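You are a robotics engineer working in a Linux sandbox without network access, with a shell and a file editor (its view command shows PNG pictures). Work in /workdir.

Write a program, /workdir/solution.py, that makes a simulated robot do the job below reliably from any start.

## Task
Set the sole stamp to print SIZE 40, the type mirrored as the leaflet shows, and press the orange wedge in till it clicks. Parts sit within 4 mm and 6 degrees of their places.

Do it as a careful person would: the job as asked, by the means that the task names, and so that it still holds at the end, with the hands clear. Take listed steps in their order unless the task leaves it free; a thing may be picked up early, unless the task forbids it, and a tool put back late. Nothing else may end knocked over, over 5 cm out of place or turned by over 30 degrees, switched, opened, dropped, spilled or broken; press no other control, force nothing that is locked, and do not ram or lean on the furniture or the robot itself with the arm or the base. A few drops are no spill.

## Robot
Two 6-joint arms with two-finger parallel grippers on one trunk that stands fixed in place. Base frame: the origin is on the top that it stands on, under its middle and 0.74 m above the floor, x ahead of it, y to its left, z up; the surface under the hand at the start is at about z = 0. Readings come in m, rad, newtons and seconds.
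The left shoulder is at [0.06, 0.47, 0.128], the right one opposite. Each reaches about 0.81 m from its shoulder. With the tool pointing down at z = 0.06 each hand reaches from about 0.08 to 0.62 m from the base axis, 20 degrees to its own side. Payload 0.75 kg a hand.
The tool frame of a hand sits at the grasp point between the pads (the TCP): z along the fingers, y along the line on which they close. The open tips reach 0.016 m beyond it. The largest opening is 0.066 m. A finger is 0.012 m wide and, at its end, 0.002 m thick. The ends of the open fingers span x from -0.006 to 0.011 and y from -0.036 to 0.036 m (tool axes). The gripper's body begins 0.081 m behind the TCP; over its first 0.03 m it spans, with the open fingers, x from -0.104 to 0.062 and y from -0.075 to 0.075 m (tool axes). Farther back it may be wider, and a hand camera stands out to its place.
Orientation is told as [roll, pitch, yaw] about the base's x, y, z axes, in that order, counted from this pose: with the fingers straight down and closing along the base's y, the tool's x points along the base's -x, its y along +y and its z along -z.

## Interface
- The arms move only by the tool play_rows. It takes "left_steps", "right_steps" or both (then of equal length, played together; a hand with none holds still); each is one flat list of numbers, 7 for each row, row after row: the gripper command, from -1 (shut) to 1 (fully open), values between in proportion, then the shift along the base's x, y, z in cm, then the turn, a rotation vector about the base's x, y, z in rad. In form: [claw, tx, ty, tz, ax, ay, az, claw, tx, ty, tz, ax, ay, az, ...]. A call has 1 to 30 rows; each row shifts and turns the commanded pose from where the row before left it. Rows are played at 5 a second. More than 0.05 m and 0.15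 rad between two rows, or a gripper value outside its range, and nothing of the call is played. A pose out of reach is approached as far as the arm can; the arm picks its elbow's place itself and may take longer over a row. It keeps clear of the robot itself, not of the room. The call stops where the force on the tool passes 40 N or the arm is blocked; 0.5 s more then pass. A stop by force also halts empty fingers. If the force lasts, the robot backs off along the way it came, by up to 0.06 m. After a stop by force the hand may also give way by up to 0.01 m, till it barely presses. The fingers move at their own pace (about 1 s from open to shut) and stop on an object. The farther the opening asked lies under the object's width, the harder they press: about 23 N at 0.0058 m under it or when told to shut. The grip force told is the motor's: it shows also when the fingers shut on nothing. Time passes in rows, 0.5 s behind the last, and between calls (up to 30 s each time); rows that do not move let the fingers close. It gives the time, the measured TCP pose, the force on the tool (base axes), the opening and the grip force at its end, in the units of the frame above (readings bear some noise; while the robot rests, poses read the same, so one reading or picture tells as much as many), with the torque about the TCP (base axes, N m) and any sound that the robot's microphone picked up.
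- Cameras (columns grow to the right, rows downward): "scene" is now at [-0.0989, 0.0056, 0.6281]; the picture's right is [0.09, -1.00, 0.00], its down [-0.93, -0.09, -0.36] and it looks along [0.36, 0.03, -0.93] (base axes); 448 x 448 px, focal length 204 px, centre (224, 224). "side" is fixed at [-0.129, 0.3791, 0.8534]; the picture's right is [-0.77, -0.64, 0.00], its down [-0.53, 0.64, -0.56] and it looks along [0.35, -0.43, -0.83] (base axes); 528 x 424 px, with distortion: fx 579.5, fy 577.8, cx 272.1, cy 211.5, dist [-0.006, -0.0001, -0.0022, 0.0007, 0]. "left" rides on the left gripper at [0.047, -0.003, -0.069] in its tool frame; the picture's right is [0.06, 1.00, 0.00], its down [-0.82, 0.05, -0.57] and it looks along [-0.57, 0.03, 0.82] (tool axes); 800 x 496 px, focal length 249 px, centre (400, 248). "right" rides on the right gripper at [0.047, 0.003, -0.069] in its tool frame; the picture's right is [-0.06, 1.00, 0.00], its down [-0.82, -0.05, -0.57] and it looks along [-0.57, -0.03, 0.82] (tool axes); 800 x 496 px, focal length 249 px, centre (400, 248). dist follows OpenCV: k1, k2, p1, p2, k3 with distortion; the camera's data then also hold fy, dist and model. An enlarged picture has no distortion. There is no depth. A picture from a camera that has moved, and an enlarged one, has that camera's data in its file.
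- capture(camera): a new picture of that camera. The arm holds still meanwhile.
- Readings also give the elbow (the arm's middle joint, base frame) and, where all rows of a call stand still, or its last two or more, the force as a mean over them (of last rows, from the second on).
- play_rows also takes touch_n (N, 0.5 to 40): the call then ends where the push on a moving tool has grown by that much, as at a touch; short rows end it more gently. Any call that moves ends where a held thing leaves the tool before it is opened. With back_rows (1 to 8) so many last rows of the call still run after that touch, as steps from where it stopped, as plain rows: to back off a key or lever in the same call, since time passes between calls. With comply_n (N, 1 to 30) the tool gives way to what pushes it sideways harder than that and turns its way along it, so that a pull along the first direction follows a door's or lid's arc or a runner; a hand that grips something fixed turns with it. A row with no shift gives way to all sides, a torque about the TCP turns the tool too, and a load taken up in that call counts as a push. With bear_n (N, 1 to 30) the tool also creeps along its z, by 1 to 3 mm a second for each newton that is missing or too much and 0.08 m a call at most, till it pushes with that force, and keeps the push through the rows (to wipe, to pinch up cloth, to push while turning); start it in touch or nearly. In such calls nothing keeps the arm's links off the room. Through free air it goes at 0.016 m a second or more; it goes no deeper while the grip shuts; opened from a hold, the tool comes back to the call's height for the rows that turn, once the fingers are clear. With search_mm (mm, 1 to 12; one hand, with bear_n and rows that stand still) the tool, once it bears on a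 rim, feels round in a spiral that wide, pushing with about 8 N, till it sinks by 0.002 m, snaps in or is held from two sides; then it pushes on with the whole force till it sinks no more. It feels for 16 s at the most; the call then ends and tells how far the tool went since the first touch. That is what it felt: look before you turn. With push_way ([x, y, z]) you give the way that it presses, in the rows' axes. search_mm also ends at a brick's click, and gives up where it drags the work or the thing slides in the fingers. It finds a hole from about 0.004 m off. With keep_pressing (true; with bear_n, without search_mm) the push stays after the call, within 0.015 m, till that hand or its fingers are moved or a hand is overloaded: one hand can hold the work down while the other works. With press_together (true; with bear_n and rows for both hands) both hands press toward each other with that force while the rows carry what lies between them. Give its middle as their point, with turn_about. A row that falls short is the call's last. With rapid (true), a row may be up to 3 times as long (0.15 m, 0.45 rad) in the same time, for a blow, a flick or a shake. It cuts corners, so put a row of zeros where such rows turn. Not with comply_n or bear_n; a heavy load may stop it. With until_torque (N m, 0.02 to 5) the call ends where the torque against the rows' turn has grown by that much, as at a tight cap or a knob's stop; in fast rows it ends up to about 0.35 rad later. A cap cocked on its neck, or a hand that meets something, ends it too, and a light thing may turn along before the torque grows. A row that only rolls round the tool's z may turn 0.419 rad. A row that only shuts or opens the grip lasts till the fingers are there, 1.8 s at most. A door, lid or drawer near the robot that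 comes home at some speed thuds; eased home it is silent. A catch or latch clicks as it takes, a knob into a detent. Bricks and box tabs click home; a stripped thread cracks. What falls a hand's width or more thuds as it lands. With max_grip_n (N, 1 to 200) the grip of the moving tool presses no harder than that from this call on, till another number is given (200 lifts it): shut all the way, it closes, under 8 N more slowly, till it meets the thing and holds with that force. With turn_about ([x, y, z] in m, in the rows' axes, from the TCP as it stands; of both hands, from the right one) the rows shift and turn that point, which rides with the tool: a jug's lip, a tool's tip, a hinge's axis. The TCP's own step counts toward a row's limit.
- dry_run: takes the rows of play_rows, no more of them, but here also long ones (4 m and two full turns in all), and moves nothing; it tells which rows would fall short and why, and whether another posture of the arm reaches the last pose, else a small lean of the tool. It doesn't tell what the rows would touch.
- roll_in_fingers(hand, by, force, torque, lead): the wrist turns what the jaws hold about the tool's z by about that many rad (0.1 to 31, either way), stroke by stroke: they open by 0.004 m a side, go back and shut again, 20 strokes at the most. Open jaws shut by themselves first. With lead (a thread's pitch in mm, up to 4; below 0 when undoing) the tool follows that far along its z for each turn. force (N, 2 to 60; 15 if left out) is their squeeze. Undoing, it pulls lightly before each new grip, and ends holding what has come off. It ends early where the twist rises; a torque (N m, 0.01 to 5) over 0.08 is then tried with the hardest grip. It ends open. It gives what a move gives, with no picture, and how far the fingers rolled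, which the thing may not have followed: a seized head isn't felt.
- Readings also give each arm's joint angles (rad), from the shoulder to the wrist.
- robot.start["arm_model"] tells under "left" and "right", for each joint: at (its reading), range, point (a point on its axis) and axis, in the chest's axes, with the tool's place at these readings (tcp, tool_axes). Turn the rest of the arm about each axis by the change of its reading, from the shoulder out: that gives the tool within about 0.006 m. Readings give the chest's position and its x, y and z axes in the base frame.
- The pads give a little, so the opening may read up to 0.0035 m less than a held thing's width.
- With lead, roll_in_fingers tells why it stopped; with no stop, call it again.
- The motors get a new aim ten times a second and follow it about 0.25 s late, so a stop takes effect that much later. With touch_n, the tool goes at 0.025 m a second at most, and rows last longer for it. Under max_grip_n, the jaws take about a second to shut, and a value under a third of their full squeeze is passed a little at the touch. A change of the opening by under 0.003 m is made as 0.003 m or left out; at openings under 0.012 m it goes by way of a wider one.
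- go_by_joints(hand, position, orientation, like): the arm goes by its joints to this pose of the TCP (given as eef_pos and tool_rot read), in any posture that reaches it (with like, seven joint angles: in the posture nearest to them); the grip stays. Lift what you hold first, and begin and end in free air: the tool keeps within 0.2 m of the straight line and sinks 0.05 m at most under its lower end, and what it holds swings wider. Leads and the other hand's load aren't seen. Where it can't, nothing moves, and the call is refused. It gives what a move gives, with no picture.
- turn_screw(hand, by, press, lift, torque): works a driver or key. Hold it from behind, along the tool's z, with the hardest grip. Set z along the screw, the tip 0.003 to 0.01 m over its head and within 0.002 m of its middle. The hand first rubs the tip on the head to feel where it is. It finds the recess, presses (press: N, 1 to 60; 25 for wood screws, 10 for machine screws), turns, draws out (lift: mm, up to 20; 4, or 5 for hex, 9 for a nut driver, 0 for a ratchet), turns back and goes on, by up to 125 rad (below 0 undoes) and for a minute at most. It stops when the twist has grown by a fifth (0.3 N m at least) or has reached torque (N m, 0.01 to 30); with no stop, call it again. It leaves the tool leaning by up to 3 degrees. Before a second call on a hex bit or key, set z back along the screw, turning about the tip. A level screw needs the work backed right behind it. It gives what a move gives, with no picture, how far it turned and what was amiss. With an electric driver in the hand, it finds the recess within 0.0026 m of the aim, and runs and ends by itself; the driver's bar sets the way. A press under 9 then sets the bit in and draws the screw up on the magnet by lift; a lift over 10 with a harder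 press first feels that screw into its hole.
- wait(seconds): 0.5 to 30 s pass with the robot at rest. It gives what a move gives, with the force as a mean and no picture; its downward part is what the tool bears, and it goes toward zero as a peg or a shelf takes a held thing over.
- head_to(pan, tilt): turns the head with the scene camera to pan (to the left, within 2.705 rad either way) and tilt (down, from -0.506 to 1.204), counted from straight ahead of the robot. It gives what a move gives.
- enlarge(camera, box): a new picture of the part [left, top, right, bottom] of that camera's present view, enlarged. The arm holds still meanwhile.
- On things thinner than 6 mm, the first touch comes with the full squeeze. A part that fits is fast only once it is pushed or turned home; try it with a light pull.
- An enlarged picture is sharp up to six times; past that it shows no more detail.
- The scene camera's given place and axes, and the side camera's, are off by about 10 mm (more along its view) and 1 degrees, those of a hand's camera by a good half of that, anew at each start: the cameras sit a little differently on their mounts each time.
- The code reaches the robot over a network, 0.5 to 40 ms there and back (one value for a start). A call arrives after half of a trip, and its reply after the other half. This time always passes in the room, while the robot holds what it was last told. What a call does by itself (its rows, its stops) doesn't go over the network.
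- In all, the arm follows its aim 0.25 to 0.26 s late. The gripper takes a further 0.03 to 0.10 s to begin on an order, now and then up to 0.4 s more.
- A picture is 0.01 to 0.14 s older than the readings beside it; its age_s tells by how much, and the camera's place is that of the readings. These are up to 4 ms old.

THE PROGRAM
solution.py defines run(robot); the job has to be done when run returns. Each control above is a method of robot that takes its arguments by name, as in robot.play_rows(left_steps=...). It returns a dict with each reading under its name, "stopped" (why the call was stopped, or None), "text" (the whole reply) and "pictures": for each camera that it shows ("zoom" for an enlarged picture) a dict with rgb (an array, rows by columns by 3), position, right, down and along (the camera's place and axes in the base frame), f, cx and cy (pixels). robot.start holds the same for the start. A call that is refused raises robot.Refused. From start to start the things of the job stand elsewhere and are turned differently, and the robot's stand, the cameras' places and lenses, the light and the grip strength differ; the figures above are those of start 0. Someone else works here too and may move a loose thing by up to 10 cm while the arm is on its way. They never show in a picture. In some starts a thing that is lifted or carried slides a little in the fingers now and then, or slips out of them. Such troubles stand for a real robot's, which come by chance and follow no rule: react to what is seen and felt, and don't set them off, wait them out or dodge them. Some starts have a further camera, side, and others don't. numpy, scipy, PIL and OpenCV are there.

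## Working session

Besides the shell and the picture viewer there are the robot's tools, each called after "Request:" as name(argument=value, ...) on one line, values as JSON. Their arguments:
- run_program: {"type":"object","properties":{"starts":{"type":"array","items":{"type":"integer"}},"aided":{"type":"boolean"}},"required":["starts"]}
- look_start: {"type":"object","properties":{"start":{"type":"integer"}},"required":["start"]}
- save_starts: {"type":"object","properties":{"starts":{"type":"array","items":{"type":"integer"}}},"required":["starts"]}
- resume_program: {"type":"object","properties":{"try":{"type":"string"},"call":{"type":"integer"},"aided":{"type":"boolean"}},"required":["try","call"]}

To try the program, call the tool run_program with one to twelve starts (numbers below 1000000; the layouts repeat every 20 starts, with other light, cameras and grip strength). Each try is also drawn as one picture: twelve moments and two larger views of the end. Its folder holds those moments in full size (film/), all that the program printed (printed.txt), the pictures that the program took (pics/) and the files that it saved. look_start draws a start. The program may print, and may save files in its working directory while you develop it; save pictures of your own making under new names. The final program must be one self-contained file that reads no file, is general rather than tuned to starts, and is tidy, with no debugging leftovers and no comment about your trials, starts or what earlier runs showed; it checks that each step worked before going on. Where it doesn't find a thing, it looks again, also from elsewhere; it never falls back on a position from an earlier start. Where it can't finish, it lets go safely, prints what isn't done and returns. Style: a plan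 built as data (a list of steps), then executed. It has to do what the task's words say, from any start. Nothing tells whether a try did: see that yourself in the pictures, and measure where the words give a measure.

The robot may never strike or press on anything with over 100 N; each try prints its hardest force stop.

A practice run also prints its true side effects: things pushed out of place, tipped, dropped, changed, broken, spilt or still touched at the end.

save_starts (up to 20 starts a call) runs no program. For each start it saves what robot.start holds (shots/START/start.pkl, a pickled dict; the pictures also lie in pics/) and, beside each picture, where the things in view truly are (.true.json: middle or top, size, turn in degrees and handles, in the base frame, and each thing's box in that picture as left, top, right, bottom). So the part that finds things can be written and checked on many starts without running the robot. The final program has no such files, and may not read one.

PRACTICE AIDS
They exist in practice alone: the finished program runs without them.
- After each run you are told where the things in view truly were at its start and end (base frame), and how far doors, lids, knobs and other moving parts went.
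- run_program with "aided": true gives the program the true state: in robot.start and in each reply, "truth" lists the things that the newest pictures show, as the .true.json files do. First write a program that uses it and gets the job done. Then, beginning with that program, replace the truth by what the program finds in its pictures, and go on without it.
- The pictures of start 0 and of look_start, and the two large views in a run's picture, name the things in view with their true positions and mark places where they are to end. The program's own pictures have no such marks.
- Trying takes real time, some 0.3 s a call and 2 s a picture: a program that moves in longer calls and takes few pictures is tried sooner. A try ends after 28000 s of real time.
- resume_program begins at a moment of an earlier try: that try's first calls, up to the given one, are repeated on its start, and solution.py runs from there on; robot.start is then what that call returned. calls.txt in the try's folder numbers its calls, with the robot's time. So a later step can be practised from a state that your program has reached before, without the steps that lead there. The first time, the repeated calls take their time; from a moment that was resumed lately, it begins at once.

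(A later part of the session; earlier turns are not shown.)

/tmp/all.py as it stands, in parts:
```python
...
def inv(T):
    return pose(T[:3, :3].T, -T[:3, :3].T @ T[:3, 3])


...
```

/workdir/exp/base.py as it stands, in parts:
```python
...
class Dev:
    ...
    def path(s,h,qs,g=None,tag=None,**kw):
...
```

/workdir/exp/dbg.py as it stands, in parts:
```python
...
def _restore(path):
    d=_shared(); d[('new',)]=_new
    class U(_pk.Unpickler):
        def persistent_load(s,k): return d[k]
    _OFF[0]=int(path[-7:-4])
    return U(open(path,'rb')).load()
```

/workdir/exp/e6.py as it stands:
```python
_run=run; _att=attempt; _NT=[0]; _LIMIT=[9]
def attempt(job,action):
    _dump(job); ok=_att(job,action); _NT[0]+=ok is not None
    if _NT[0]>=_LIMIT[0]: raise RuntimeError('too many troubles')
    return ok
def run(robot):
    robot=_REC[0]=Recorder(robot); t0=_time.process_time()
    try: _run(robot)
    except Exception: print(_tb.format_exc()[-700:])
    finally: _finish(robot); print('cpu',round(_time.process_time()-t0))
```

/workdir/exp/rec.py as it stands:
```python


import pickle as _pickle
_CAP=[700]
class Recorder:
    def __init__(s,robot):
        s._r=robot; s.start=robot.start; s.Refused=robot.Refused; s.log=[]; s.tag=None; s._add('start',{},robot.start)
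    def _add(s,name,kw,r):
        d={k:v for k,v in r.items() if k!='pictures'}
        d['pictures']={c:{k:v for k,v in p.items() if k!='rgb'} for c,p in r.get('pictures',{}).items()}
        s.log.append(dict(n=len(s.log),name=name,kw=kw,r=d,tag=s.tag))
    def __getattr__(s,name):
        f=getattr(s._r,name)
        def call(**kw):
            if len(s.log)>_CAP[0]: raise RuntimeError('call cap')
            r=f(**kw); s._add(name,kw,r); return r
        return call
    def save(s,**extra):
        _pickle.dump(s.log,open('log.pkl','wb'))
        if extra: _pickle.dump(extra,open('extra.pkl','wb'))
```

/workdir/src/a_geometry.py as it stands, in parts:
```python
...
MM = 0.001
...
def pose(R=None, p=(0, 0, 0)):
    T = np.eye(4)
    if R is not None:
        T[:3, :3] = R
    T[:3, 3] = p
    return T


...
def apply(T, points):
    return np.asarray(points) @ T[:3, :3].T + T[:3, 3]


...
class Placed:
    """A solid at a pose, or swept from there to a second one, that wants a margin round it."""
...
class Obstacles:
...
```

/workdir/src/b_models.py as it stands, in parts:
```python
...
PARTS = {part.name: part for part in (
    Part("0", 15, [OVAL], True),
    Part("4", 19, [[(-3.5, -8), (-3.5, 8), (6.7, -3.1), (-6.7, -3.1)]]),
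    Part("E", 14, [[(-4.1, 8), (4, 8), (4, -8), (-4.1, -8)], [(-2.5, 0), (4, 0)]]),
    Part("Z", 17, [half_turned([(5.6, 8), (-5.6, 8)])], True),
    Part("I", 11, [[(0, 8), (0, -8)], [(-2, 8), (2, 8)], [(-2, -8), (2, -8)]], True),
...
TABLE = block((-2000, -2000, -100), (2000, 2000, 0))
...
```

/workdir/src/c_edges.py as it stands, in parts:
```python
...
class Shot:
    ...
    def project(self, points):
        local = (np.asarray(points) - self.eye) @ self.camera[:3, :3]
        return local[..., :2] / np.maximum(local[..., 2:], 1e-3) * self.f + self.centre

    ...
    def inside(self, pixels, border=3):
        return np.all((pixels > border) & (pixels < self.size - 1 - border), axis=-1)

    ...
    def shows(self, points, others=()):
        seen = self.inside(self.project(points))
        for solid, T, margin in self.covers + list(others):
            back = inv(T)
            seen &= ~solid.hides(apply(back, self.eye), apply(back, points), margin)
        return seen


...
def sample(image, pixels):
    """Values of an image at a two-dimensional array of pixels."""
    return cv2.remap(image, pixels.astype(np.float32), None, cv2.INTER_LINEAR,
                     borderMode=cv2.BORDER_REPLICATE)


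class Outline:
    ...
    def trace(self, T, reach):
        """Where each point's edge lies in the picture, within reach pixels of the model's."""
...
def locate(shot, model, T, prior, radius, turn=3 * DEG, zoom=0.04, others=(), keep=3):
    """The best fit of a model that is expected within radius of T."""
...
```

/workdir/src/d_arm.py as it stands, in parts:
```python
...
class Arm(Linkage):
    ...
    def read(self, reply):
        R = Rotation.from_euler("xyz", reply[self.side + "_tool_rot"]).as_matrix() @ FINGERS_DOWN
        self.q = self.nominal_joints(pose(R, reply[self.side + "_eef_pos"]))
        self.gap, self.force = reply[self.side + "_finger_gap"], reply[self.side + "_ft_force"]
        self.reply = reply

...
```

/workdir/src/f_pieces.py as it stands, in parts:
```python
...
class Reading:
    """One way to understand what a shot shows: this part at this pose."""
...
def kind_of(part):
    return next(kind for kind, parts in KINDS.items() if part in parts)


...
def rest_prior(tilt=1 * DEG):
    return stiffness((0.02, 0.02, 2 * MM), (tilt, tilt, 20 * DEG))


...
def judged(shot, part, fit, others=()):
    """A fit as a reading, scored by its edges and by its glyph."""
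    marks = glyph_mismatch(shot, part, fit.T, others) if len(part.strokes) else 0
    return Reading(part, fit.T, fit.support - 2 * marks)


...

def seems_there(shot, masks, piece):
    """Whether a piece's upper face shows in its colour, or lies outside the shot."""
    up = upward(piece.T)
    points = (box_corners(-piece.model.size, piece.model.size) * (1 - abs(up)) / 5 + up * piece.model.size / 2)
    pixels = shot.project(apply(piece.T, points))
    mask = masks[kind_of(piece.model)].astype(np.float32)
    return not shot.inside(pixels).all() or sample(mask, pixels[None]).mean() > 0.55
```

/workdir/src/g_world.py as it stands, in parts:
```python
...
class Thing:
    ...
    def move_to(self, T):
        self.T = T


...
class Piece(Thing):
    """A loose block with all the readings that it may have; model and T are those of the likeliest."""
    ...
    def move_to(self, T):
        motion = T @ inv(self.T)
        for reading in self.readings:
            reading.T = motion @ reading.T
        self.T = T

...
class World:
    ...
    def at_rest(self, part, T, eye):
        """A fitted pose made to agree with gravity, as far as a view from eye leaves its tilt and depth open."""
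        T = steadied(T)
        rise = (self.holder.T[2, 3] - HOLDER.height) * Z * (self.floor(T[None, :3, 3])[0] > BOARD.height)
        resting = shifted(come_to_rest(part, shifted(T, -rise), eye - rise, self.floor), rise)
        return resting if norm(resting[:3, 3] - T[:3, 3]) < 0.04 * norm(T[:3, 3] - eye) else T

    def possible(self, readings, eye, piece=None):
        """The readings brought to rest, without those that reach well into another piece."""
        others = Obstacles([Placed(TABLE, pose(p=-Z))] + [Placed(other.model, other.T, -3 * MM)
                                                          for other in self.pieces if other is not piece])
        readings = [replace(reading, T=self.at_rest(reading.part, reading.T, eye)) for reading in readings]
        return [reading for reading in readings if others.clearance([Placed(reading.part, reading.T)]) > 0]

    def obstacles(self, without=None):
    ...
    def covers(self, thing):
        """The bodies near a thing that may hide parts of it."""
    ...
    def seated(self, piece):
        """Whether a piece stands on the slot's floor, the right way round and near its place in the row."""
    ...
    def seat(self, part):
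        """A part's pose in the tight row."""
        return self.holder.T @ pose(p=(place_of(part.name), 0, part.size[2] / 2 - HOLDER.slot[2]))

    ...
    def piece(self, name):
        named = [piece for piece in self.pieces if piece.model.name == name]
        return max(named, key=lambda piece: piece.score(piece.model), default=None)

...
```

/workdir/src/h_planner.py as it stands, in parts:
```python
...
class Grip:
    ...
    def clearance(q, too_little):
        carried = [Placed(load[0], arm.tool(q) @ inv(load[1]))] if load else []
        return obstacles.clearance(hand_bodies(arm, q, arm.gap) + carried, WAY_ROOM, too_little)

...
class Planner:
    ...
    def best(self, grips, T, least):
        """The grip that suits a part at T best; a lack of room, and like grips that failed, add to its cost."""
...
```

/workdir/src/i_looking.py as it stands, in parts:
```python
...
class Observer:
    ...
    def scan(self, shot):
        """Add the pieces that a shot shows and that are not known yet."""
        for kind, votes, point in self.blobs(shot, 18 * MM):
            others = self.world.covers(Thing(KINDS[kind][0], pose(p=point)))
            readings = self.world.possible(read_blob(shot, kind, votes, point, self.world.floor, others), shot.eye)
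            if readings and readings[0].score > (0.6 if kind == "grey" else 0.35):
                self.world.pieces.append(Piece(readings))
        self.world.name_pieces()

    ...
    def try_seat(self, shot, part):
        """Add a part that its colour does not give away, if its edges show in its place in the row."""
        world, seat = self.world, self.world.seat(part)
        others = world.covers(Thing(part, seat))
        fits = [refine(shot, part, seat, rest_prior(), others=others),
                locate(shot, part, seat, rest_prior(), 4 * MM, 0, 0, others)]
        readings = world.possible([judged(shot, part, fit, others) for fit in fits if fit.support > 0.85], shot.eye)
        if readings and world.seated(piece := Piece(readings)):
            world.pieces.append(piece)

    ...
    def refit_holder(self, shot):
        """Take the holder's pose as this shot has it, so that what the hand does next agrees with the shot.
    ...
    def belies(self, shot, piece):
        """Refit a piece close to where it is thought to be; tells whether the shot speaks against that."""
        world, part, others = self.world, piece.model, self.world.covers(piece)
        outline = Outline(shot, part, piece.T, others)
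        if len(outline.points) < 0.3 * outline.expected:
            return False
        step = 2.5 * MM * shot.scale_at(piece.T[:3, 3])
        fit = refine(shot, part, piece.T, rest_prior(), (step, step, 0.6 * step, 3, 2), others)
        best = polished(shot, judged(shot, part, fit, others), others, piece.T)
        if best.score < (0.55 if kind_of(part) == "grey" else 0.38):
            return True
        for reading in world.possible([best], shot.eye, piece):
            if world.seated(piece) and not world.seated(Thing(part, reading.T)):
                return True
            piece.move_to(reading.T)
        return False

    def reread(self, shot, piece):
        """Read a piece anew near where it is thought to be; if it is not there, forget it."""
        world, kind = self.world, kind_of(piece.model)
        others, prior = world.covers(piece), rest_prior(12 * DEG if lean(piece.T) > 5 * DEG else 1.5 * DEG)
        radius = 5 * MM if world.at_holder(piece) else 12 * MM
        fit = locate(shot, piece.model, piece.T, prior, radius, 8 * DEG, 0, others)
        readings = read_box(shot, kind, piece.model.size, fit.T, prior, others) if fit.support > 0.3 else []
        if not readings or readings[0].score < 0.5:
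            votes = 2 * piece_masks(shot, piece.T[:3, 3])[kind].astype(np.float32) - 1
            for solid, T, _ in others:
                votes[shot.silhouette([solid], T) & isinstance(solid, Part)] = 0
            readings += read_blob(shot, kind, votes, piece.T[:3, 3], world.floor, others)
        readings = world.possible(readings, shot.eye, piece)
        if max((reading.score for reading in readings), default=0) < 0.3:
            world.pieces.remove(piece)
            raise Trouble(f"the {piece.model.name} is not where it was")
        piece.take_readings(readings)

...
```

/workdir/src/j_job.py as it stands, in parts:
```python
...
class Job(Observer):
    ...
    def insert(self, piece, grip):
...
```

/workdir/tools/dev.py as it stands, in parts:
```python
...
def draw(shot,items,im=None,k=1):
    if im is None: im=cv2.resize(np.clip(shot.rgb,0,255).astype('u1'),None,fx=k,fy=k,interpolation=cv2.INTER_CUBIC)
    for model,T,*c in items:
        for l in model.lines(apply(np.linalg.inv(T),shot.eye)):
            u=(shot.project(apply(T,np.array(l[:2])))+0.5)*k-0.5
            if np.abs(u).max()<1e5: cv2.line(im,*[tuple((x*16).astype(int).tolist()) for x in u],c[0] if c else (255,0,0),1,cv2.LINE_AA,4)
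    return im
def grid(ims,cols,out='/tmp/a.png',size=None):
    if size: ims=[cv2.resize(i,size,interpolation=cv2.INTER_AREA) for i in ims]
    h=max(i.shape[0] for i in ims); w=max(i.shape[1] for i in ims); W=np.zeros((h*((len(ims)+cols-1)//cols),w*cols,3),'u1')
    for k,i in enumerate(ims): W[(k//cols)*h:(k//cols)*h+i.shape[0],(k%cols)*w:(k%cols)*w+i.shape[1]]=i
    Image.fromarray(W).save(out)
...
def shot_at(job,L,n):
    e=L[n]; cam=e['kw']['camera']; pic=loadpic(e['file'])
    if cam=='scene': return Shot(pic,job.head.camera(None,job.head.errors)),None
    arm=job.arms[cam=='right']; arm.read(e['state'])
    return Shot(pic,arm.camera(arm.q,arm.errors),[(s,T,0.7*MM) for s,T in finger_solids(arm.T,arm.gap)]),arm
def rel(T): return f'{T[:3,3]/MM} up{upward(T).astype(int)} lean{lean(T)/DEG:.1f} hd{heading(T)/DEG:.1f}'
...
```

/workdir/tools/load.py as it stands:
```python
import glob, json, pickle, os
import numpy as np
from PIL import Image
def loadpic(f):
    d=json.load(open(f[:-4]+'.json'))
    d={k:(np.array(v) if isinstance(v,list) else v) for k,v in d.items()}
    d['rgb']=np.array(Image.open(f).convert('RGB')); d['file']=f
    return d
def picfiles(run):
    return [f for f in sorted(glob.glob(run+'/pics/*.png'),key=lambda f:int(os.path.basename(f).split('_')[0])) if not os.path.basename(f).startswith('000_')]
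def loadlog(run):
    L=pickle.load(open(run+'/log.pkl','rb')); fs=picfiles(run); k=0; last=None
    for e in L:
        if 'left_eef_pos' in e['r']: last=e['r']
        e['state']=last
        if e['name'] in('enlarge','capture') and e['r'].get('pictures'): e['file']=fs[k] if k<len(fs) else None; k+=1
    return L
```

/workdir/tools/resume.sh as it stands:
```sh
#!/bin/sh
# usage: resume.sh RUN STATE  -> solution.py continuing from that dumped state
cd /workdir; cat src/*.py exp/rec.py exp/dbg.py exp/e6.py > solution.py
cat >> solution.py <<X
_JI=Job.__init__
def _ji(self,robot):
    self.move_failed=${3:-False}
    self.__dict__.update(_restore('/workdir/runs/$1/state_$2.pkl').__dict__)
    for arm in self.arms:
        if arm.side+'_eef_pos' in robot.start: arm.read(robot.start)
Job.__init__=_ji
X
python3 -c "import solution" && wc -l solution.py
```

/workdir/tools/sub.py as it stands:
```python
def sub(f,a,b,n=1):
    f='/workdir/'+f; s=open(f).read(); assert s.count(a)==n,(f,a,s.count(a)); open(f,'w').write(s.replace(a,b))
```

```bash
cd /workdir && for s in 112 113 114 118 123; do echo == $s; grep "PLAN\|TROUBLE\|SEARCH\|CHECK\|LETGO\|CLEAR\|inspect\|gone\|push" runs/037_start$s/trace.txt | cut -c1-130; done
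```

```text
== 112
[39] SEARCH 0
[46] inspect 0
[48] PLAN 0 left down [ 80. 156.  13.] up[0 0 1] lean0.0 hd170.7 pitch 38 tip [0. 0. 1.] open 36 cost 0.6
[63] PLAN 0 left slot pitch 0 tip [0. 0. 3.] open 36 cost 0.0
[83] PLAN 4 left down [224. 276.  21.] up[0 0 1] lean0.0 hd87.8 pitch 0 tip [0. 0. 3.] open 33 cost 0.0
[96] PLAN 4 left slot pitch 0 tip [0. 0. 3.] open 36 cost 0.0
[116] PLAN spacer left down [224. 276.  13.] up[-1  0  0] lean0.0 hd94.2 pitch 0 tip [0.5 0.  1. ] open 36 cost 0.5
[128] PLAN spacer left down [224.  276.   19.5] up[0 0 1] lean0.0 hd87.5 pitch 44 tip [-2.  0.  1.] open 36 cost 2.2
[142] PLAN spacer left slot pitch 10 tip [3.  0.  3.5] open 36 cost 1.6
[160] PLAN E right slot pitch 0 tip [1. 0. 3.] open 36 cost 0.2
[180] PLAN Z right down [ 200.  -264.    16.5] up[1 0 0] lean0.0 hd38.4 pitch 0 tip [-1.5  0.   8. ] open 36 cost 1.0
[193] PLAN Z right down [ 200. -264.   21.] up[0 0 1] lean0.0 hd-21.6 pitch 38 tip [0. 0. 1.] open 36 cost 0.0
[200] TROUBLE the right arm stopped: stopped in row 6 (right hand): the held thing left the tool; the commanded pose is now the me
[200] LETGO ('Z', 0.0)
[206] PLAN Z right down [ 200. -264.   21.] up[0 0 1] lean0.0 hd-21.2 pitch 46 tip [0. 0. 1.] open 36 cost 1.6
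[220] PLAN Z right slot pitch 0 tip [0. 0. 3.] open 36 cost 0.0
[238] inspect I
[241] PLAN I left down [116.  -96.    5.5] up[-1  0  0] lean0.0 hd-146.9 pitch 0 tip [1. 0. 1.] open 36 cost 0.5
[259] PLAN I right down [116. -96.  13.] up[0 0 1] lean0.0 hd122.5 pitch 44 tip [-1.5  0.   1. ] open 36 cost 2.6
[275] PLAN I right slot pitch 0 tip [-3.  0.  3.] open 36 cost 0.6
[295] PLAN S right slot pitch 0 tip [0. 0. 3.] open 36 cost 0.0
[312] CHECK ('0', '4', 'spacer', 'E', 'Z', 'I', 'S')
[317] PLAN wedge left down [224.  96.  17.] up[0 0 1] lean0.0 hd46.0 pitch 28 tip [0. 0. 9.] open 36 cost 1.2
[331] PLAN wedge left slot pitch 0 tip [0. 0. 7.] open 36 cost 0.0
[351]   push left [153.7  51.1  52. ] [0.5, 3.1, 10.7] clicks 0 []
[352]   push left [153.6  51.3  51.9] [-0.4, 0.9, 14.7] clicks 0 []
[353]   push left [154.   51.   50.8] [1.3, -1.7, 19.4] clicks 1 []
[354] CHECK ('0', '4', 'spacer', 'E', 'Z', 'I', 'S', 'wedge')
== 113
[37] SEARCH 0
[43] PLAN 0 left slot pitch 0 tip [0. 0. 3.] open 36 cost 0.0
[60] PLAN 4 left slot pitch 0 tip [0. 0. 3.] open 36 cost 0.0
[82] SEARCH spacer
[89] PLAN spacer left down [248. 276.  13.] up[-1  0  0] lean0.0 hd-111.0 pitch 0 tip [0.5 0.  0. ] open 37 cost 2.5
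[102] PLAN spacer left down [248.  276.   19.5] up[0 0 1] lean0.0 hd157.2 pitch 52 tip [-2.  0.  1.] open 36 cost 2.6
[115] PLAN spacer left slot pitch 0 tip [3.  0.  3.5] open 36 cost 0.6
[135] inspect E
[139] PLAN E right down [236. -48.   7.] up[-1  0  0] lean0.0 hd-48.4 pitch 0 tip [2.5 0.  1. ] open 36 cost 0.5
[151] inspect E
[153] PLAN E right down [236. -48.  13.] up[0 0 1] lean0.0 hd141.0 pitch 38 tip [0. 0. 1.] open 30 cost 2.7
[166] PLAN E left slot pitch 0 tip [1. 0. 3.] open 36 cost 0.2
[189] PLAN Z right slot pitch 10 tip [2. 0. 3.] open 36 cost 1.5
[206] PLAN I right down [ 248. -120.   21.] up[0 0 1] lean0.0 hd-37.0 pitch 0 tip [0. 0. 3.] open 25 cost 0.0
[218] PLAN I left slot pitch 20 tip [-1.  0.  3.] open 36 cost 2.2
[239] inspect S
[244] PLAN S left down [296. -48.  13.] up[0 0 1] lean0.0 hd10.6 pitch 38 tip [-3.  0.  5.] open 36 cost 4.0
[261] PLAN S left slot pitch 0 tip [0. 0. 3.] open 36 cost 0.0
[278] CHECK ('0', '4', 'spacer', 'E', 'Z', 'I', 'S')
[280] PLAN wedge left down [308. 204.  16.] up[-1  0  0] lean0.0 hd-78.7 pitch 0 tip [2.  0.  5.5] open 36 cost 0.0
[294] PLAN wedge left down [308. 204.  25.] up[0 0 1] lean0.0 hd48.5 pitch 46 tip [-3.  0.  9.] open 36 cost 3.1
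[309] PLAN wedge left slot pitch 0 tip [0. 0. 7.] open 36 cost 0.0
[336]   push left [353.9  76.   52.3] [0.4, 0.3, 11.3] clicks 0 []
[337]   push left [353.9  76.   52.2] [0.6, -1.2, 15.7] clicks 0 []
[338]   push left [353.6  76.1  51.1] [3.2, -3.5, 19.6] clicks 1 []
[339] CHECK ('0', '4', 'spacer', 'E', 'Z', 'I', 'S', 'wedge')
== 114
[36] SEARCH 0
[44] PLAN 0 left slot pitch 0 tip [0. 0. 3.] open 36 cost 0.0
[64] PLAN 4 left down [356. 336.  13.] up[0 0 1] lean0.0 hd-179.8 pitch 52 tip [0. 0. 5.] open 33 cost 1.2
[79] PLAN 4 left slot pitch 0 tip [0. 0. 3.] open 36 cost 0.0
[95] PLAN spacer left down [308.  336.   11.5] up[0 0 1] lean0.0 hd16.0 pitch 38 tip [-2.  0.  1.] open 36 cost 1.1
[109] PLAN spacer left slot pitch 0 tip [4.  0.  3.5] open 36 cost 0.8
[137] inspect E
[142] PLAN E right down [416. -96.   7.] up[1 0 0] lean0.0 hd-131.6 pitch 0 tip [-2.5  0.   1. ] open 36 cost 0.5
[155] PLAN E left down [ 356. -156.   21.] up[0 0 1] lean0.0 hd129.4 pitch 46 tip [3. 0. 5.] open 36 cost 3.9
[174] inspect E
[179] PLAN E right slot pitch 0 tip [1. 0. 3.] open 36 cost 0.3
[204] PLAN Z right slot pitch 0 tip [0. 0. 3.] open 36 cost 0.0
[228] PLAN I right slot pitch 0 tip [3. 0. 3.] open 36 cost 0.6
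[252] PLAN S right slot pitch 0 tip [0. 0. 3.] open 36 cost 0.0
[273] CHECK ('0', '4', 'spacer', 'E', 'Z', 'I', 'S')
[277] PLAN wedge left down [332. 156.  25.] up[0 0 1] lean0.0 hd67.8 pitch 38 tip [0.  0.  5.5] open 36 cost 0.1
[294] PLAN wedge left slot pitch 10 tip [0. 0. 7.] open 36 cost 1.1
[322]   push right [352.8 -41.6  51.9] [1.1, 3.9, 10.3] clicks 0 []
[323]   push right [353.  -41.6  51.8] [-0.6, -0.9, 14.1] clicks 0 []
[324]   push right [352.7 -41.8  50.7] [3.9, 6.7, 18.1] clicks 1 []
[325] CHECK ('0', '4', 'spacer', 'E', 'Z', 'I', 'S', 'wedge')
== 118
[37] SEARCH 0
[44] PLAN 0 left slot pitch 0 tip [0. 0. 3.] open 36 cost 0.0
[46] TROUBLE the 0 is not where it was
[46] LETGO None
[49] PLAN 0 left slot pitch 0 tip [0. 0. 3.] open 36 cost 0.0
[65] PLAN 4 left slot pitch 0 tip [0. 0. 3.] open 36 cost 0.0
[81] PLAN spacer left slot pitch 0 tip [3.  0.  3.5] open 36 cost 0.6
[99] PLAN E right down [ 332. -120.   15.] up[-1  0  0] lean0.0 hd-21.0 pitch 15 tip [2.5 0.  1. ] open 36 cost 2.8
[114] PLAN E left down [ 296. -108.   21.] up[0 0 1] lean0.0 hd-37.2 pitch 52 tip [-3.  0.  5.] open 36 cost 2.2
[132] PLAN E left slot pitch 20 tip [4. 0. 3.] open 36 cost 2.8
[157] PLAN Z right down [ 224. -108.   13.] up[0 0 1] lean0.0 hd119.9 pitch 0 tip [0. 0. 3.] open 31 cost 0.0
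[170] PLAN Z left slot pitch 10 tip [0. 0. 3.] open 36 cost 1.0
[192] inspect I
[195] PLAN I right down [344. -24.  11.] up[0 1 0] lean0.0 hd41.5 pitch 30 tip [ 0.  1. -8.] open 25 cost 3.0
[210] PLAN I right down [344. -24.  13.] up[0 0 1] lean0.0 hd71.5 pitch 46 tip [0. 0. 1.] open 25 cost 2.8
[225] PLAN I left slot pitch 0 tip [3. 0. 3.] open 36 cost 0.6
[249] PLAN S right down [ 308. -108.   21.] up[0 0 1] lean0.0 hd133.1 pitch 0 tip [0. 0. 3.] open 30 cost 0.0
[263] PLAN S left slot pitch 20 tip [-5.  0.  3.] open 36 cost 3.0
[286] CHECK ('0', '4', 'spacer', 'E', 'Z', 'I', 'S')
[288] PLAN wedge left down [224. 204.  17.] up[0 0 1] lean0.0 hd24.6 pitch 24 tip [0.  0.  5.5] open 36 cost 0.0
[302] PLAN wedge left slot pitch 0 tip [0. 0. 7.] open 36 cost 0.0
[325]   push left [385.7  41.7  52.3] [1.3, -1.8, 9.8] clicks 0 []
[326]   push left [385.5  41.9  52.3] [-5.5, 5.9, 10.9] clicks 0 []
[327]   push left [385.5  41.8  51.3] [-1.5, 1.1, 16.8] clicks 1 []
[328] CHECK ('0', '4', 'spacer', 'E', 'Z', 'I', 'S', 'wedge')
== 123
[36] SEARCH 0
[42] inspect 0
[44] PLAN 0 left down [272.  216.   15.5] up[1 0 0] lean0.0 hd-123.0 pitch 0 tip [-2.5  0.   1. ] open 36 cost 0.0
[60] PLAN 0 left down [272. 216.  21.] up[0 0 1] lean0.0 hd90.3 pitch 38 tip [0. 0. 1.] open 36 cost 0.6
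[74] PLAN 0 left slot pitch 0 tip [0. 0. 3.] open 36 cost 0.0
[93] PLAN 4 left down [260. 324.  21.] up[0 0 1] lean0.0 hd-177.6 pitch 30 tip [0. 0. 3.] open 36 cost 2.0
[99] TROUBLE the left arm stopped: stopped in row 8 (left hand): the held thing left the tool; the commanded pose is now the measu
[99] LETGO ('4', 0.0)
[108] SEARCH 4
[115] PLAN 4 left down [260. 324.  19.] up[ 0 -1  0] lean0.0 hd-12.1 pitch 15 tip [ 0. -1.  0.] open 40 cost 3.0
[121] TROUBLE the left arm stopped: stopped in row 9 (left hand): the held thing left the tool; the commanded pose is now the meas
[121] LETGO ('4', 0.0)
[129] SEARCH 4
[136] PLAN 4 left down [296.  408.    9.5] up[-1  0  0] lean0.0 hd-56.0 pitch 15 tip [0.5 0.  1. ] open 36 cost 1.0
[149] PLAN 4 left down [296. 408.  13.] up[0 0 1] lean0.0 hd104.2 pitch 38 tip [0. 0. 1.] open 36 cost 0.0
[162] inspect 4
[165] PLAN 4 left slot pitch 0 tip [0. 0. 3.] open 36 cost 0.0
[188] inspect spacer
[191] PLAN spacer left slot pitch 0 tip [3.  0.  3.5] open 36 cost 0.6
[209] PLAN E left slot pitch 10 tip [2. 0. 3.] open 36 cost 1.4
[227] PLAN Z right slot pitch 20 tip [0. 0. 3.] open 36 cost 2.4
[248] PLAN I right slot pitch 10 tip [1. 0. 3.] open 36 cost 1.6
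[267] PLAN S right down [ 272. -120.   16.] up[1 0 0] lean0.0 hd32.8 pitch 0 tip [-2.  0.  1.] open 36 cost 0.0
[273] TROUBLE the right arm stopped: stopped in row 11 (right hand): the held thing left the tool; the commanded pose is now the m
[273] LETGO ('S', 0.0)
[279] PLAN S right down [ 272. -120.   16.] up[1 0 0] lean0.0 hd-3.5 pitch 22 tip [-2.  0.  1.] open 36 cost 0.0
[292] PLAN S right down [ 272. -120.   21.] up[0 0 1] lean0.0 hd174.4 pitch 38 tip [0. 0. 1.] open 36 cost 0.1
[307] PLAN S right slot pitch 10 tip [0. 0. 3.] open 36 cost 1.4
[325] CHECK ('0', '4', 'spacer', 'E', 'Z', 'I', 'S')
[329] PLAN wedge left down [272. 336.  25.] up[0 0 1] lean0.0 hd-142.7 pitch 17 tip [0.  0.  5.5] open 36 cost 0.0
[343] PLAN wedge left slot pitch 0 tip [0. 0. 7.] open 36 cost 0.0
[364]   push left [147.   95.9  52.4] [1.4, -0.5, 14.0] clicks 0 []
[365]   push left [147.1  96.7  51.5] [1.7, 1.5, 14.9] clicks 1 []
[366] CHECK ('0', '4', 'spacer', 'E', 'Z', 'I', 'S', 'wedge')
```

```bash
cd /workdir && cat > /tmp/t.py <<'E'
exec(open('/workdir/tools/dev.py').read())
ims=[]
for run,n,off in (('runs/036_start107',162,117),('runs/036_start107',467,117),('runs/033_start107',101,0)):
    L=loadlog(run)
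    fs=[f for f in glob.glob(run+'/state_*.pkl') if int(f.split('state_')[1][:-4])<=n]
    job=_restore(max(fs,key=lambda f:int(f.split('state_')[1][:-4]))); w=job.world
    shot,arm=shot_at(job,L,n-off); job.refit_holder(shot)
    w.pieces=[p for p in w.pieces if p.model.name!='spacer']; part=PARTS['spacer']; seat=w.seat(part); others=w.covers(Thing(part,seat))
    fit=locate(shot, part, seat, rest_prior(), 4 * MM, 0, 0, others); print(fit.support,fit.seen,rel(inv(seat)@fit.T))
    im=draw(shot,[(part,fit.T)]); c=shot.project(seat[:3,3]).astype(int); raw=draw(shot,[])
    for i in (raw,im): ims.append(cv2.resize(i[max(c[1]-100,0):c[1]+100,max(c[0]-110,0):c[0]+110],None,fx=2,fy=2,interpolation=cv2.INTER_CUBIC))
grid(ims[0::2]+ims[1::2],3)
E
python3 /tmp/t.py
```

```text
0.9213777184670764 1.0 [ 2.18  0.16 -1.66] up[0 0 1] lean0.7 hd-0.2
0.961369062098458 0.632 [ 2.15 -0.01 -0.97] up[0 0 1] lean0.6 hd-0.4
0.7591177277988085 0.4594594594594595 [-1.94 -1.06 -0.7 ] up[0 0 1] lean0.3 hd-0.3
```

View /tmp/a.png

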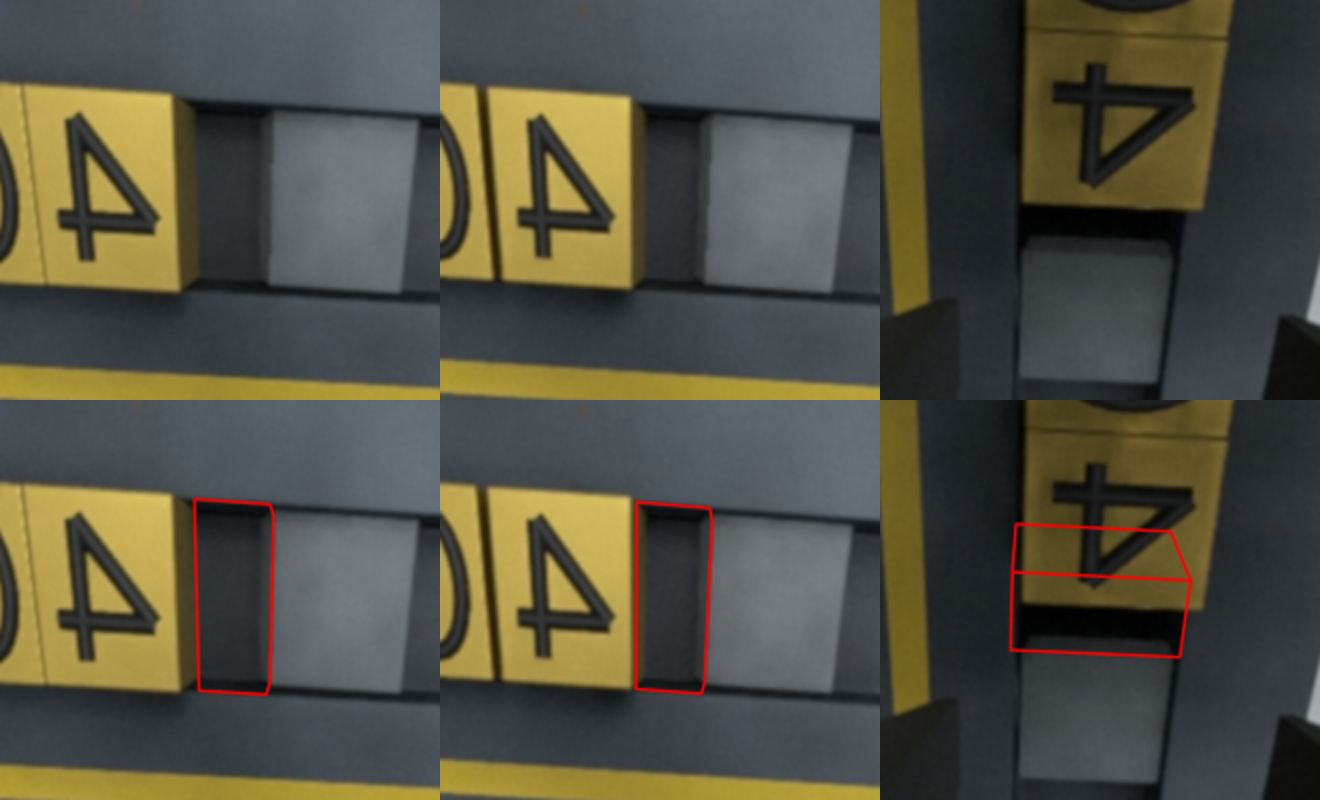

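```bash
cd /workdir && cat > tools/seatcolour.py <<'E'
exec(open('/workdir/tools/dev.py').read())
import re
def feat(shot,w,T,others):
    part=PARTS['spacer']
    g=np.mgrid[-1:1:5j,-1:1:9j,1:2].reshape(3,-1).T
    top=apply(T,g*(3*MM,8*MM,part.size[2]/2))
    rim=apply(w.seat(part),np.vstack([g*(10*MM,3*MM,0)+(0,s*18*MM,0.5*MM) for s in(1,-1)]))
    out=[]
    for P in (top,rim):
        ok=shot.shows(P,others+[(part,T,0)]*(P is rim))
        if ok.sum()<8: return None
        out.append(np.median(sample(shot.log,shot.project(P[ok])[None])[0],axis=0))
    d=out[0]-out[1]; return d.mean(), d[2]-d[0]
res=[]
for run in sorted(glob.glob('runs/03[37]_*'))+['runs/036_start107']:
    L=loadlog(run); off=117 if '036' in run else 0
    fs=sorted(glob.glob(run+'/state_*.pkl'),key=lambda f:int(f.split('state_')[1][:-4])); num=lambda f:int(f.split('state_')[1][:-4])
    ns=[num(f) for f in fs]
    tr=open(run+'/trace.txt').read()
    ns+=[int(m) for m in re.findall(r'\[(\d+)\]   fallen',tr)]
    for n in ns:
        if n-off>=len(L) or L[n-off]['name']!='enlarge' or L[n-off]['kw']['camera']=='scene': continue
        job=_restore(max([f for f in fs if num(f)<=n],key=num)); w=job.world
        if not w.holder or not w.seated(w.piece('4')): continue
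        shot,arm=shot_at(job,L,n-off); part=PARTS['spacer']
        if not shot.inside(shot.project(w.seat(part)[:3,3]),30): continue
        try: job.refit_holder(shot)
        except Trouble: continue
        sp=w.piece('spacer'); was=w.seated(sp) and '107' not in run or '117' in run and n>100
        T=sp.T if w.seated(sp) else w.seat(part)
        f=feat(shot,w,T,w.covers(sp if w.seated(sp) else Thing(part,T)))
        if f: res.append((was,*f,'107' in run)); 
        if f and (was and f[0]<0.05 or not was and f[0]>-0.1): print(run,n,was,np.array(f))
r=np.array(res,float)
for k in (0,1): q=r[r[:,0]==k]; print(k,len(q),'level',np.percentile(q[:,1],[0,5,50,95,100]),'blue',np.percentile(q[:,2],[0,5,50,95,100]))
E
python3 tools/seatcolour.py
```

```text
runs/033_start100 94 False [-0.09 -0.03]
runs/033_start102 86 False [-0.1  -0.03]
runs/033_start105 83 False [-0.02 -0.03]
runs/033_start106 260 True [-0.   -0.06]
runs/033_start108 297 True [ 0.03 -0.1 ]
runs/033_start108 340 True [ 0.02 -0.09]
runs/033_start109 246 True [-0.02 -0.1 ]
runs/033_start109 302 True [ 0.05 -0.08]
runs/033_start110 79 False [-0.08 -0.04]
runs/037_start112 317 True [-0.03 -0.08]
runs/037_start115 82 False [-0.09 -0.04]
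runs/037_start115 232 True [-0.05 -0.08]
runs/037_start115 273 True [-0.   -0.08]
runs/037_start120 97 False [-0.09 -0.03]
runs/037_start122 198 True [-0.1  -0.07]
runs/037_start123 188 False [-0.02 -0.04]
runs/036_start107 215 False [ 0.1  -0.09]
runs/036_start107 370 False [ 0.34 -0.08]
runs/036_start107 524 False [ 0.28 -0.06]
runs/036_start107 677 False [ 0.12 -0.11]
runs/036_start107 680 False [-0.05 -1.04]
runs/036_start107 852 False [ 0.1  -0.08]
runs/036_start107 1007 False [ 0.27 -0.07]
0 45 level [-1.45 -0.61 -0.34  0.24  0.34] blue [-1.04 -0.91 -0.08 -0.    0.03]
1 156 level [-0.1   0.04  0.31  0.5   0.7 ] blue [-0.14 -0.11 -0.08 -0.05 -0.02]
```

```bash
cd /workdir && python3 - <<'E'
import sys; sys.path.insert(0,'tools')
from sub import sub
sub('src/g_world.py','''    def possible(self, readings, eye, piece=None):
        """The readings brought to rest, without those that reach well into another piece."""
        others = Obstacles([Placed(TABLE, pose(p=-Z))] + [Placed(other.model, other.T, -3 * MM)
                                                          for other in self.pieces if other is not piece])
        readings = [replace(reading, T=self.at_rest(reading.part, reading.T, eye)) for reading in readings]
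        return [reading for reading in readings if others.clearance([Placed(reading.part, reading.T)]) > 0]
''','''    def possible(self, readings, shot, piece=None):
        """The readings brought to rest, without those that reach well into another piece; a gap scores nothing."""
        others = Obstacles([Placed(TABLE, pose(p=-Z))] + [Placed(other.model, other.T, -3 * MM)
                                                          for other in self.pieces if other is not piece])
        kept = []
        for reading in readings:
            thing = Thing(reading.part, self.at_rest(reading.part, reading.T, shot.eye))
            if others.clearance([Placed(thing.model, thing.T)]) > 0:
                gap = (thing.model.name == "spacer" and self.seated(thing)
                       and darker_than_rim(shot, thing.T, self.covers(piece or thing)))
                kept.append(Reading(thing.model, thing.T, 0.0 if gap else reading.score))
        return sorted(kept, key=lambda reading: -reading.score)
''')
sub('src/f_pieces.py','''def seems_there(shot''','''def darker_than_rim(shot, T, others):
    """Whether it is dark where the top of a spacer at T in the slot would be; a gap has the same outline."""
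    grid = np.mgrid[-1:1:5j, -1:1:9j, 1:2].reshape(3, -1).T * MM
    rim = np.vstack([grid * (10, 3, 0.5) + side * 18 * MM * Y for side in (1, -1)])
    top, rim = (sample(shot.log, shot.project(points)[None])[0, shot.shows(points, others)]
                for points in (apply(T, grid * (3, 8, 11.5)), apply(T, rim)))
    return min(len(top), len(rim)) > 8 and np.median(top) < np.median(rim) - 0.2


def seems_there(shot''')
sub('src/i_looking.py','self.world.floor, others), shot.eye)','self.world.floor, others), shot)')
sub('src/i_looking.py','''        readings = world.possible([judged(shot, part, fit, others) for fit in fits if fit.support > 0.85], shot.eye)
        if readings and world.seated(piece := Piece(readings)):
''','''        readings = world.possible([judged(shot, part, fit, others) for fit in fits], shot)
        if readings and readings[0].score > 0.85 and world.seated(piece := Piece(readings)):
''')
sub('src/i_looking.py','''        if best.score < (0.55 if kind_of(part) == "grey" else 0.38):
            return True
        for reading in world.possible([best], shot.eye, piece):
            if world.seated(piece) and not world.seated(Thing(part, reading.T)):
                return True
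            piece.move_to(reading.T)
        return False
''','''        best = next(iter(world.possible([best], shot, piece)), replace(best, T=piece.T))
        unseats = world.seated(piece) and not world.seated(Thing(part, best.T))
        if unseats or best.score < (0.55 if kind_of(part) == "grey" else 0.38):
            return True
        piece.move_to(best.T)
        return False
''')
sub('src/i_looking.py','world.possible(readings, shot.eye, piece)','world.possible(readings, shot, piece)')
E
grep -n "possible(" src/*.py tools/*.py exp/dbg.py
cat > tools/seatcolour2.py <<'E'
exec(open('/workdir/tools/dev.py').read())
import re
res=[]
for run in sorted(glob.glob('runs/03[37]_*'))+['runs/036_start107']:
    L=loadlog(run); off=117 if '036' in run else 0
    num=lambda f:int(f.split('state_')[1][:-4]); fs=sorted(glob.glob(run+'/state_*.pkl'),key=num)
    ns=[num(f) for f in fs]+[int(m) for m in re.findall(r'\[(\d+)\]   fallen',open(run+'/trace.txt').read())]
    for n in ns:
        if n-off>=len(L) or L[n-off]['name']!='enlarge' or L[n-off]['kw']['camera']=='scene': continue
        job=_restore(max([f for f in fs if num(f)<=n],key=num)); w=job.world
        if not w.holder or not w.seated(w.piece('4')): continue
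        shot,arm=shot_at(job,L,n-off); part=PARTS['spacer']
        if not shot.inside(shot.project(w.seat(part)[:3,3]),30): continue
        try: job.refit_holder(shot)
        except Trouble: continue
        sp=w.piece('spacer'); was=w.seated(sp) and '107' not in run or '117' in run and n>100
        bel=job.belies(shot,sp) if w.seated(sp) else None
        w.pieces=[p for p in w.pieces if p is not sp]; job.try_seat(shot,part); found=w.piece('spacer') is not None
        res.append((was,found))
        if found and not was or bel is not None and bel==was: print(run,n,'truly seated',was,'found',found,'belied',bel)
r=np.array(res,float)
for k in (0,1): q=r[r[:,0]==k]; print(k,len(q),q[:,1].sum())
E
python3 tools/seatcolour2.py
```

```text
src/g_world.py:85:    def possible(self, readings, shot, piece=None):
src/i_looking.py:173:            readings = self.world.possible(read_blob(shot, kind, votes, point, self.world.floor, others), shot)
src/i_looking.py:229:        readings = world.possible([judged(shot, part, fit, others) for fit in fits], shot)
src/i_looking.py:303:        best = next(iter(world.possible([best], shot, piece)), replace(best, T=piece.T))
src/i_looking.py:322:        readings = world.possible(readings, shot, piece)
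0 45 0.0
1 157 132.0
```

```bash
cd /workdir && tools/resume.sh 036_start107 183 True && echo '_CAP[0]=130; _LIMIT[0]=3' >> solution.py
```

```text
2546 solution.py
```

Request:
resume_program(try="036_start107", call=183)

```text
start 107: the program ran to its end; ended at 781 s after 130 calls; force stops 0; side effects: none; picture: runs/038_start107/film.png
truly, at the start (base frame, m): type holder middle [0.334, 0.092, 0.014], turned 178.0 degrees; letter z type middle [0.273, -0.21, 0.021], turned 1.0 degrees; letter s type middle [0.447, -0.18, 0.008], turned -27.0 degrees; letter e type middle [0.258, -0.251, 0.021], turned -101.0 degrees; letter i type middle [0.381, -0.048, 0.006], turned -3.0 degrees; figure four type middle [0.262, 0.338, 0.021], turned 13.0 degrees; figure nought type middle [0.29, 0.199, 0.021], turned -22.0 degrees; type spacer middle [0.374, 0.391, 0.012], turned 13.0 degrees; lock wedge middle [0.335, 0.208, 0.016], turned 146.0 degrees; letter l type middle [0.305, -0.17, 0.021], turned -90.0 degrees; letter r type middle [0.377, -0.17, 0.021], turned -90.0 degrees; letter board middle [0.335, -0.17, 0.004], turned -90.0 degrees; figure seven type middle [0.377, 0.27, 0.021], turned -90.0 degrees; figure board middle [0.335, 0.27, 0.004], turned -90.0 degrees; figure three type middle [0.305, 0.324, 0.021], turned -90.0 degrees; stamp leaflet middle [0.602, 0.039, 0.133], turned -93.0 degrees
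truly, at the end (base frame, m): type holder middle [0.334, 0.092, 0.014], turned 178.0 degrees; letter z type middle [0.326, 0.108, 0.029], turned -2.0 degrees; letter s type middle [0.447, -0.18, 0.008], turned -27.0 degrees; letter e type middle [0.343, 0.107, 0.029], turned 178.0 degrees; letter i type middle [0.381, -0.048, 0.006], turned -3.0 degrees; figure four type middle [0.37, 0.106, 0.029], turned 178.0 degrees; figure nought type middle [0.387, 0.105, 0.029], turned -2.0 degrees; type spacer middle [0.355, 0.107, 0.028], turned -2.0 degrees; lock wedge middle [0.335, 0.208, 0.016], turned 140.0 degrees; figure three type middle [0.305, 0.324, 0.021], turned -90.0 degrees; figure board middle [0.335, 0.27, 0.004], turned -90.0 degrees; figure seven type middle [0.377, 0.27, 0.021], turned -90.0 degrees; letter l type middle [0.305, -0.17, 0.021], turned -90.0 degrees; letter board middle [0.335, -0.17, 0.004], turned -90.0 degrees; letter r type middle [0.377, -0.17, 0.021], turned -90.0 degrees
 ~~~~~~~~~~^^^^^^^^^^^^^^^^^^^^^^^^^^^^^^^^^^^^^^^^^^^^^^^^^^^^^^^^^^^^^^^^^^^^^^^^^^^^^^^^^^^^^^
  File "solution.py", line 824, in follow
    self.play([self.frames(aim)[1] for aim in aims])
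    ~~~~~~~~~^^^^^^^^^^^^^^^^^^^^^^^^^^^^^^^^^^^^^^^
  File "solution.py", line 2459, in g
    r=f(self,*a,**k)
  File "solution.py", line 777, in play
    self.read(self.robot.play_rows(**{self.side + "_steps": [float(v) for v in rows]}))
              ~~~~~~~~~~~~~~~~~~~~^^^^^^^^^^^^^^^^^^^^^^^^^^^^^^^^^^^^^^^^^^^^^^^^^^^^
  File "solution.py", line 2434, in call
    if len(s.log)>_CAP[0]: raise RuntimeError('call cap')
                           ^^^^^^^^^^^^^^^^^^^^^^^^^^^^^^
RuntimeError: call cap

cpu 28
```

```bash
cd /workdir && grep -v "sight\|settled\|holder moved" runs/038_start107/trace.txt | cut -c1-190 | head -70
```

```text
[185]   try_seat None
[185]   fallen (array([-16.6,  -9.8,   8. ]), array([ 5.9, 10.1,  8. ]))
[187]   try_seat None
[187]   fallen (array([-16.4,  -9.9,   8. ]), array([ 6.2, 10.4,  8. ]))
[187] BLIND left tip [-5.1  0.8 -9. ] closing [ 1. -0.  0.] pitch 0 open 31 cost 5.2 [260.  36.  13.] up[0 0 1] lean0.0 hd177.9
[190]   contact glide miss [ 0.2  0.4  0.8  2.3 -1.2  1.7] F [ 0.  -0.5  2.2]
[190] LETGO ('4', 0.031)
[191]   gap 22.0 asked 0 force 26.4
[193]   contact glide miss [-1.2 -0.3  0.2  3.5  3.6  6.5] F [ 1.6 -0.6  2. ]
[194]   gap 31.0 asked 31 force 0.1
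[200]   survey spacer [258.3  36.9   5. ] up[1 0 0] lean0.0 hd153.4 spacer:x+1=0.79 spacer:x-1=0.72 spacer:x-1=0.70 False 
[200] PLAN 4 left slot pitch 0 tip [0. 0. 3.] open 36 cost 0.0
[203] examined 4 [392.3  24.5  13. ] up[0 0 1] lean0.0 hd177.7 4:z+1=0.82 4:z-1=0.05 4:z-1=0.05 moved [-0.  -0.2 -0.  -0.  -0.  -1.7]  
[205]   contact glide miss [-0.7 -0.4  1.2 -3.8  0.5 -4.5] F [-1.2  2.5  1.8]
[206]   gap 21.2 asked 0 force 27.4
[209]   load [ 0.7  0.  -0.7 -2.2 15.9 -7.6] gap 21.2  score 0.80
[211]   load [-0.1  0.   0.2 -0.5  0.8 -5.4] gap 21.2  score 0.73
[212]   contact glide miss [ 0.1  0.   1.2  1.  -4.5  2.4] F [-0.3 -0.4  2.4]
[213]   contact glide miss [-2.8  0.4 -0.6 -0.   5.6  0.8] F [-8.5  8.2 -0.9]
[214]   contact glide miss [-0.2  0.4  0.2  3.4 -1.5  0.3] F [ 7.5 -8.2 -2.9]
[215]   gap 32.2 asked 32 force 0.1
[217]   kept 4 moved [ 0.2  0.3  0.  -2.9 -1.   4.1]  inholder [ 1.8 -0.3  1. ] up[0 0 1] lean0.2 hd0.2
[217]   kept 0 moved [-0.2  0.2  0.3 -0.6 -4.9 -5.6]  inholder [0.5 0.1 1.1] up[0 0 1] lean0.2 hd-0.4
[217] inspect spacer
[220] examined spacer [259.2  36.3   5. ] up[1 0 0] lean0.0 hd35.7 spacer:x+1=0.97 spacer:x+1=0.62 spacer:x+1=0.58 moved [ 0.9 -0.6 -0.   0.   0.  16.5]  
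[220] PLAN spacer right down [260.   36.   11.5] up[0 0 1] lean0.0 hd-31.2 pitch 44 tip [2. 0. 1.] open 36 cost 2.2
[224] examined spacer [258.7  36.3   5. ] up[1 0 0] lean0.0 hd-41.2 spacer:x+1=0.99 spacer:x-1=0.54 spacer:x+1=0.52 moved [-0.4 -0.  -0.   0.  -0.  -1. ]  
[226]   contact glide miss [-0.4  1.1  1.2  2.6  3.9 -3.6] F [0.5 1.2 3.1]
[227]   gap 20.9 asked 0 force 26.9
[230]   load [  0.4   0.1  -0.8  -7.3 -28.6   4.6] gap 20.9  score 0.98
[232]   contact glide miss [-0.2  1.5  2.6  3.1  4.  -2.7] F [0.2 0.4 5.2]
[233]   gap 36.0 asked 36 force 0.0
[234] PLAN spacer left slot pitch 0 tip [3.  0.  3.5] open 36 cost 0.6
[238] examined spacer [260.6  37.1  11.5] up[0 0 1] lean0.0 hd-31.0 spacer:z+1=0.95 spacer:y+1=0.53 spacer:y-1=0.51 moved [ 0.8 -0.4  0.  -0.  -0.   3.7]  
[240]   contact glide miss [ 0.7  0.1  1.6 -0.9 -0.6 -1.4] F [ 1.4 -0.7  2.3]
[242]   gap 20.9 asked 0 force 27.0
[246]   load [-0.7 -0.  -0.8  3.3  7.9 -7. ] gap 20.9  score 0.88
[248]   load [-0.5  0.3  1.   7.4 11.   1.2] gap 20.9  score 0.89
[250]   contact glide miss [ 0.6  0.2  0.4 -0.1 -3.8  0.3] F [ 0.3 -1.4  3.4]
[251]   contact glide miss [-3.3 -0.  -1.5  4.6  4.1 -1.5] F [-7.9  6.  -0.4]
[252]   contact glide miss [ 0.2  0.1 -0.4 -0.6  0.3 -1.7] F [ 6.3 -7.9 -1.5]
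[253]   gap 31.9 asked 32 force 0.0
[255]   kept spacer moved [  0.4   0.2   0.1  -3.5  -2.4 -19.9]  inholder [ 1.8 -0.2 -0.4] up[0 0 1] lean0.2 hd-1.1
[255]   kept 4 moved [ 1.3 -0.   0.  -0.6 -1.4 -7.3]  inholder [ 0.5 -0.3  1.1] up[0 0 1] lean0.2 hd-0.2
[255]   kept 0 moved [ 0.6  0.6  0.1 -0.5 -1.4  6.1]  inholder [-0.1 -0.5  1.1] up[0 0 1] lean0.2 hd-0.1
[255] PLAN E left slot pitch 20 tip [6. 0. 3.] open 36 cost 3.2
[259] examined E [ 224.4 -119.2   13. ] up[0 0 1] lean0.0 hd-101.6 E:z+1=0.90 L:z+1=0.34 E:z+1=0.02 moved [ 1.4 -1.1 -0.   0.   0.  14.7]  
[261]   contact glide miss [-1.1  0.7  1.5 -0.6  1.5 -2.8] F [ 0.7 -1.3  3.5]
[264]   gap 21.2 asked 0 force 26.4
[267]   load [ 0.3  0.1  1.7  5.2 12.8  8.5] gap 21.2  score 0.80
[269]   load [ 0.  -0.  -0.   1.5  0.3 -0.9] gap 21.2  score 0.82
[270]   contact glide miss [-0.5  0.3  0.2  2.4  1.4 -5.5] F [-0.7 -0.9  2. ]
[271]   contact glide miss [-2.6  0.2 -0.1  2.8  2.4 -5.1] F [-8.4  6.   1. ]
[272]   contact glide miss [ 0.7  0.4  0.3  2.7  2.4 -3.3] F [ 9.6 -8.1 -1.7]
[273]   gap 32.2 asked 32 force 0.0
[275]   kept E moved [-0.5  0.3  0.1 -5.1 -8.7 13.6]  inholder [ 1.4 -0.3  1.1] up[0 0 1] lean0.6 hd0.8
[275]   kept 4 moved [-0.5 -0.2  0.2 -1.7 -6.2 -8.1]  inholder [ 1.  -0.1  1.3] up[0 0 1] lean0.6 hd-0.6
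[275]   kept 0 moved [ -0.7  -0.8   0.3  -1.8  -6.2 -11.1]  inholder [0.6 0.3 1.5] up[0 0 1] lean0.6 hd-0.7
[275]   kept spacer moved [0. 0. 0. 0. 0. 0.]  inholder [ 0.9 -0.2 -0.4] up[0 0 1] lean0.2 hd-1.1
[275] PLAN Z right down [ 224. -108.   13.] up[0 0 1] lean0.0 hd-29.7 pitch 0 tip [0. 0. 3.] open 31 cost 0.0
[278] examined Z [ 272.6 -209.6   21. ] up[0 0 1] lean0.0 hd0.3 Z:z+1=0.78 Z:z-1=-0.03 R:z-1=-0.06 moved [-0.1 -0.4  0.  -0.   0.   0.7]  
[278]   kept L moved [ 0.9  0.1  0.   0.  -0.  -1.3]  
[280]   contact glide miss [ 1.5  0.3 -0.   2.6 -1.9 -2. ] F [-0.2  1.2  3.1]
[282]   gap 16.2 asked 0 force 26.5
[285]   load [0.2 0.  1.  4.5 6.3 7.4] gap 16.2  score 0.80
[287]   contact glide miss [ 0.4  0.4  1.2 -3.5  2.4 -1.6] F [0.5 0.7 4.8]
[288]   gap 31.3 asked 31 force 0.0
[289] PLAN Z left slot pitch 10 tip [0. 0. 3.] open 36 cost 1.0
[293] examined Z [ 224.6 -108.3   13. ] up[0 0 1] lean0.0 hd-29.5 Z:z+1=0.78 R:z-1=-0.08 R:z-1=-0.08 moved [ 0.2 -0.7 -0.  -0.  -0.   3.7]  
[296]   contact glide miss [ 0.1 -0.4  1.  -2.9  1.1 -1.2] F [ 0.9 -3.   3.3]
```

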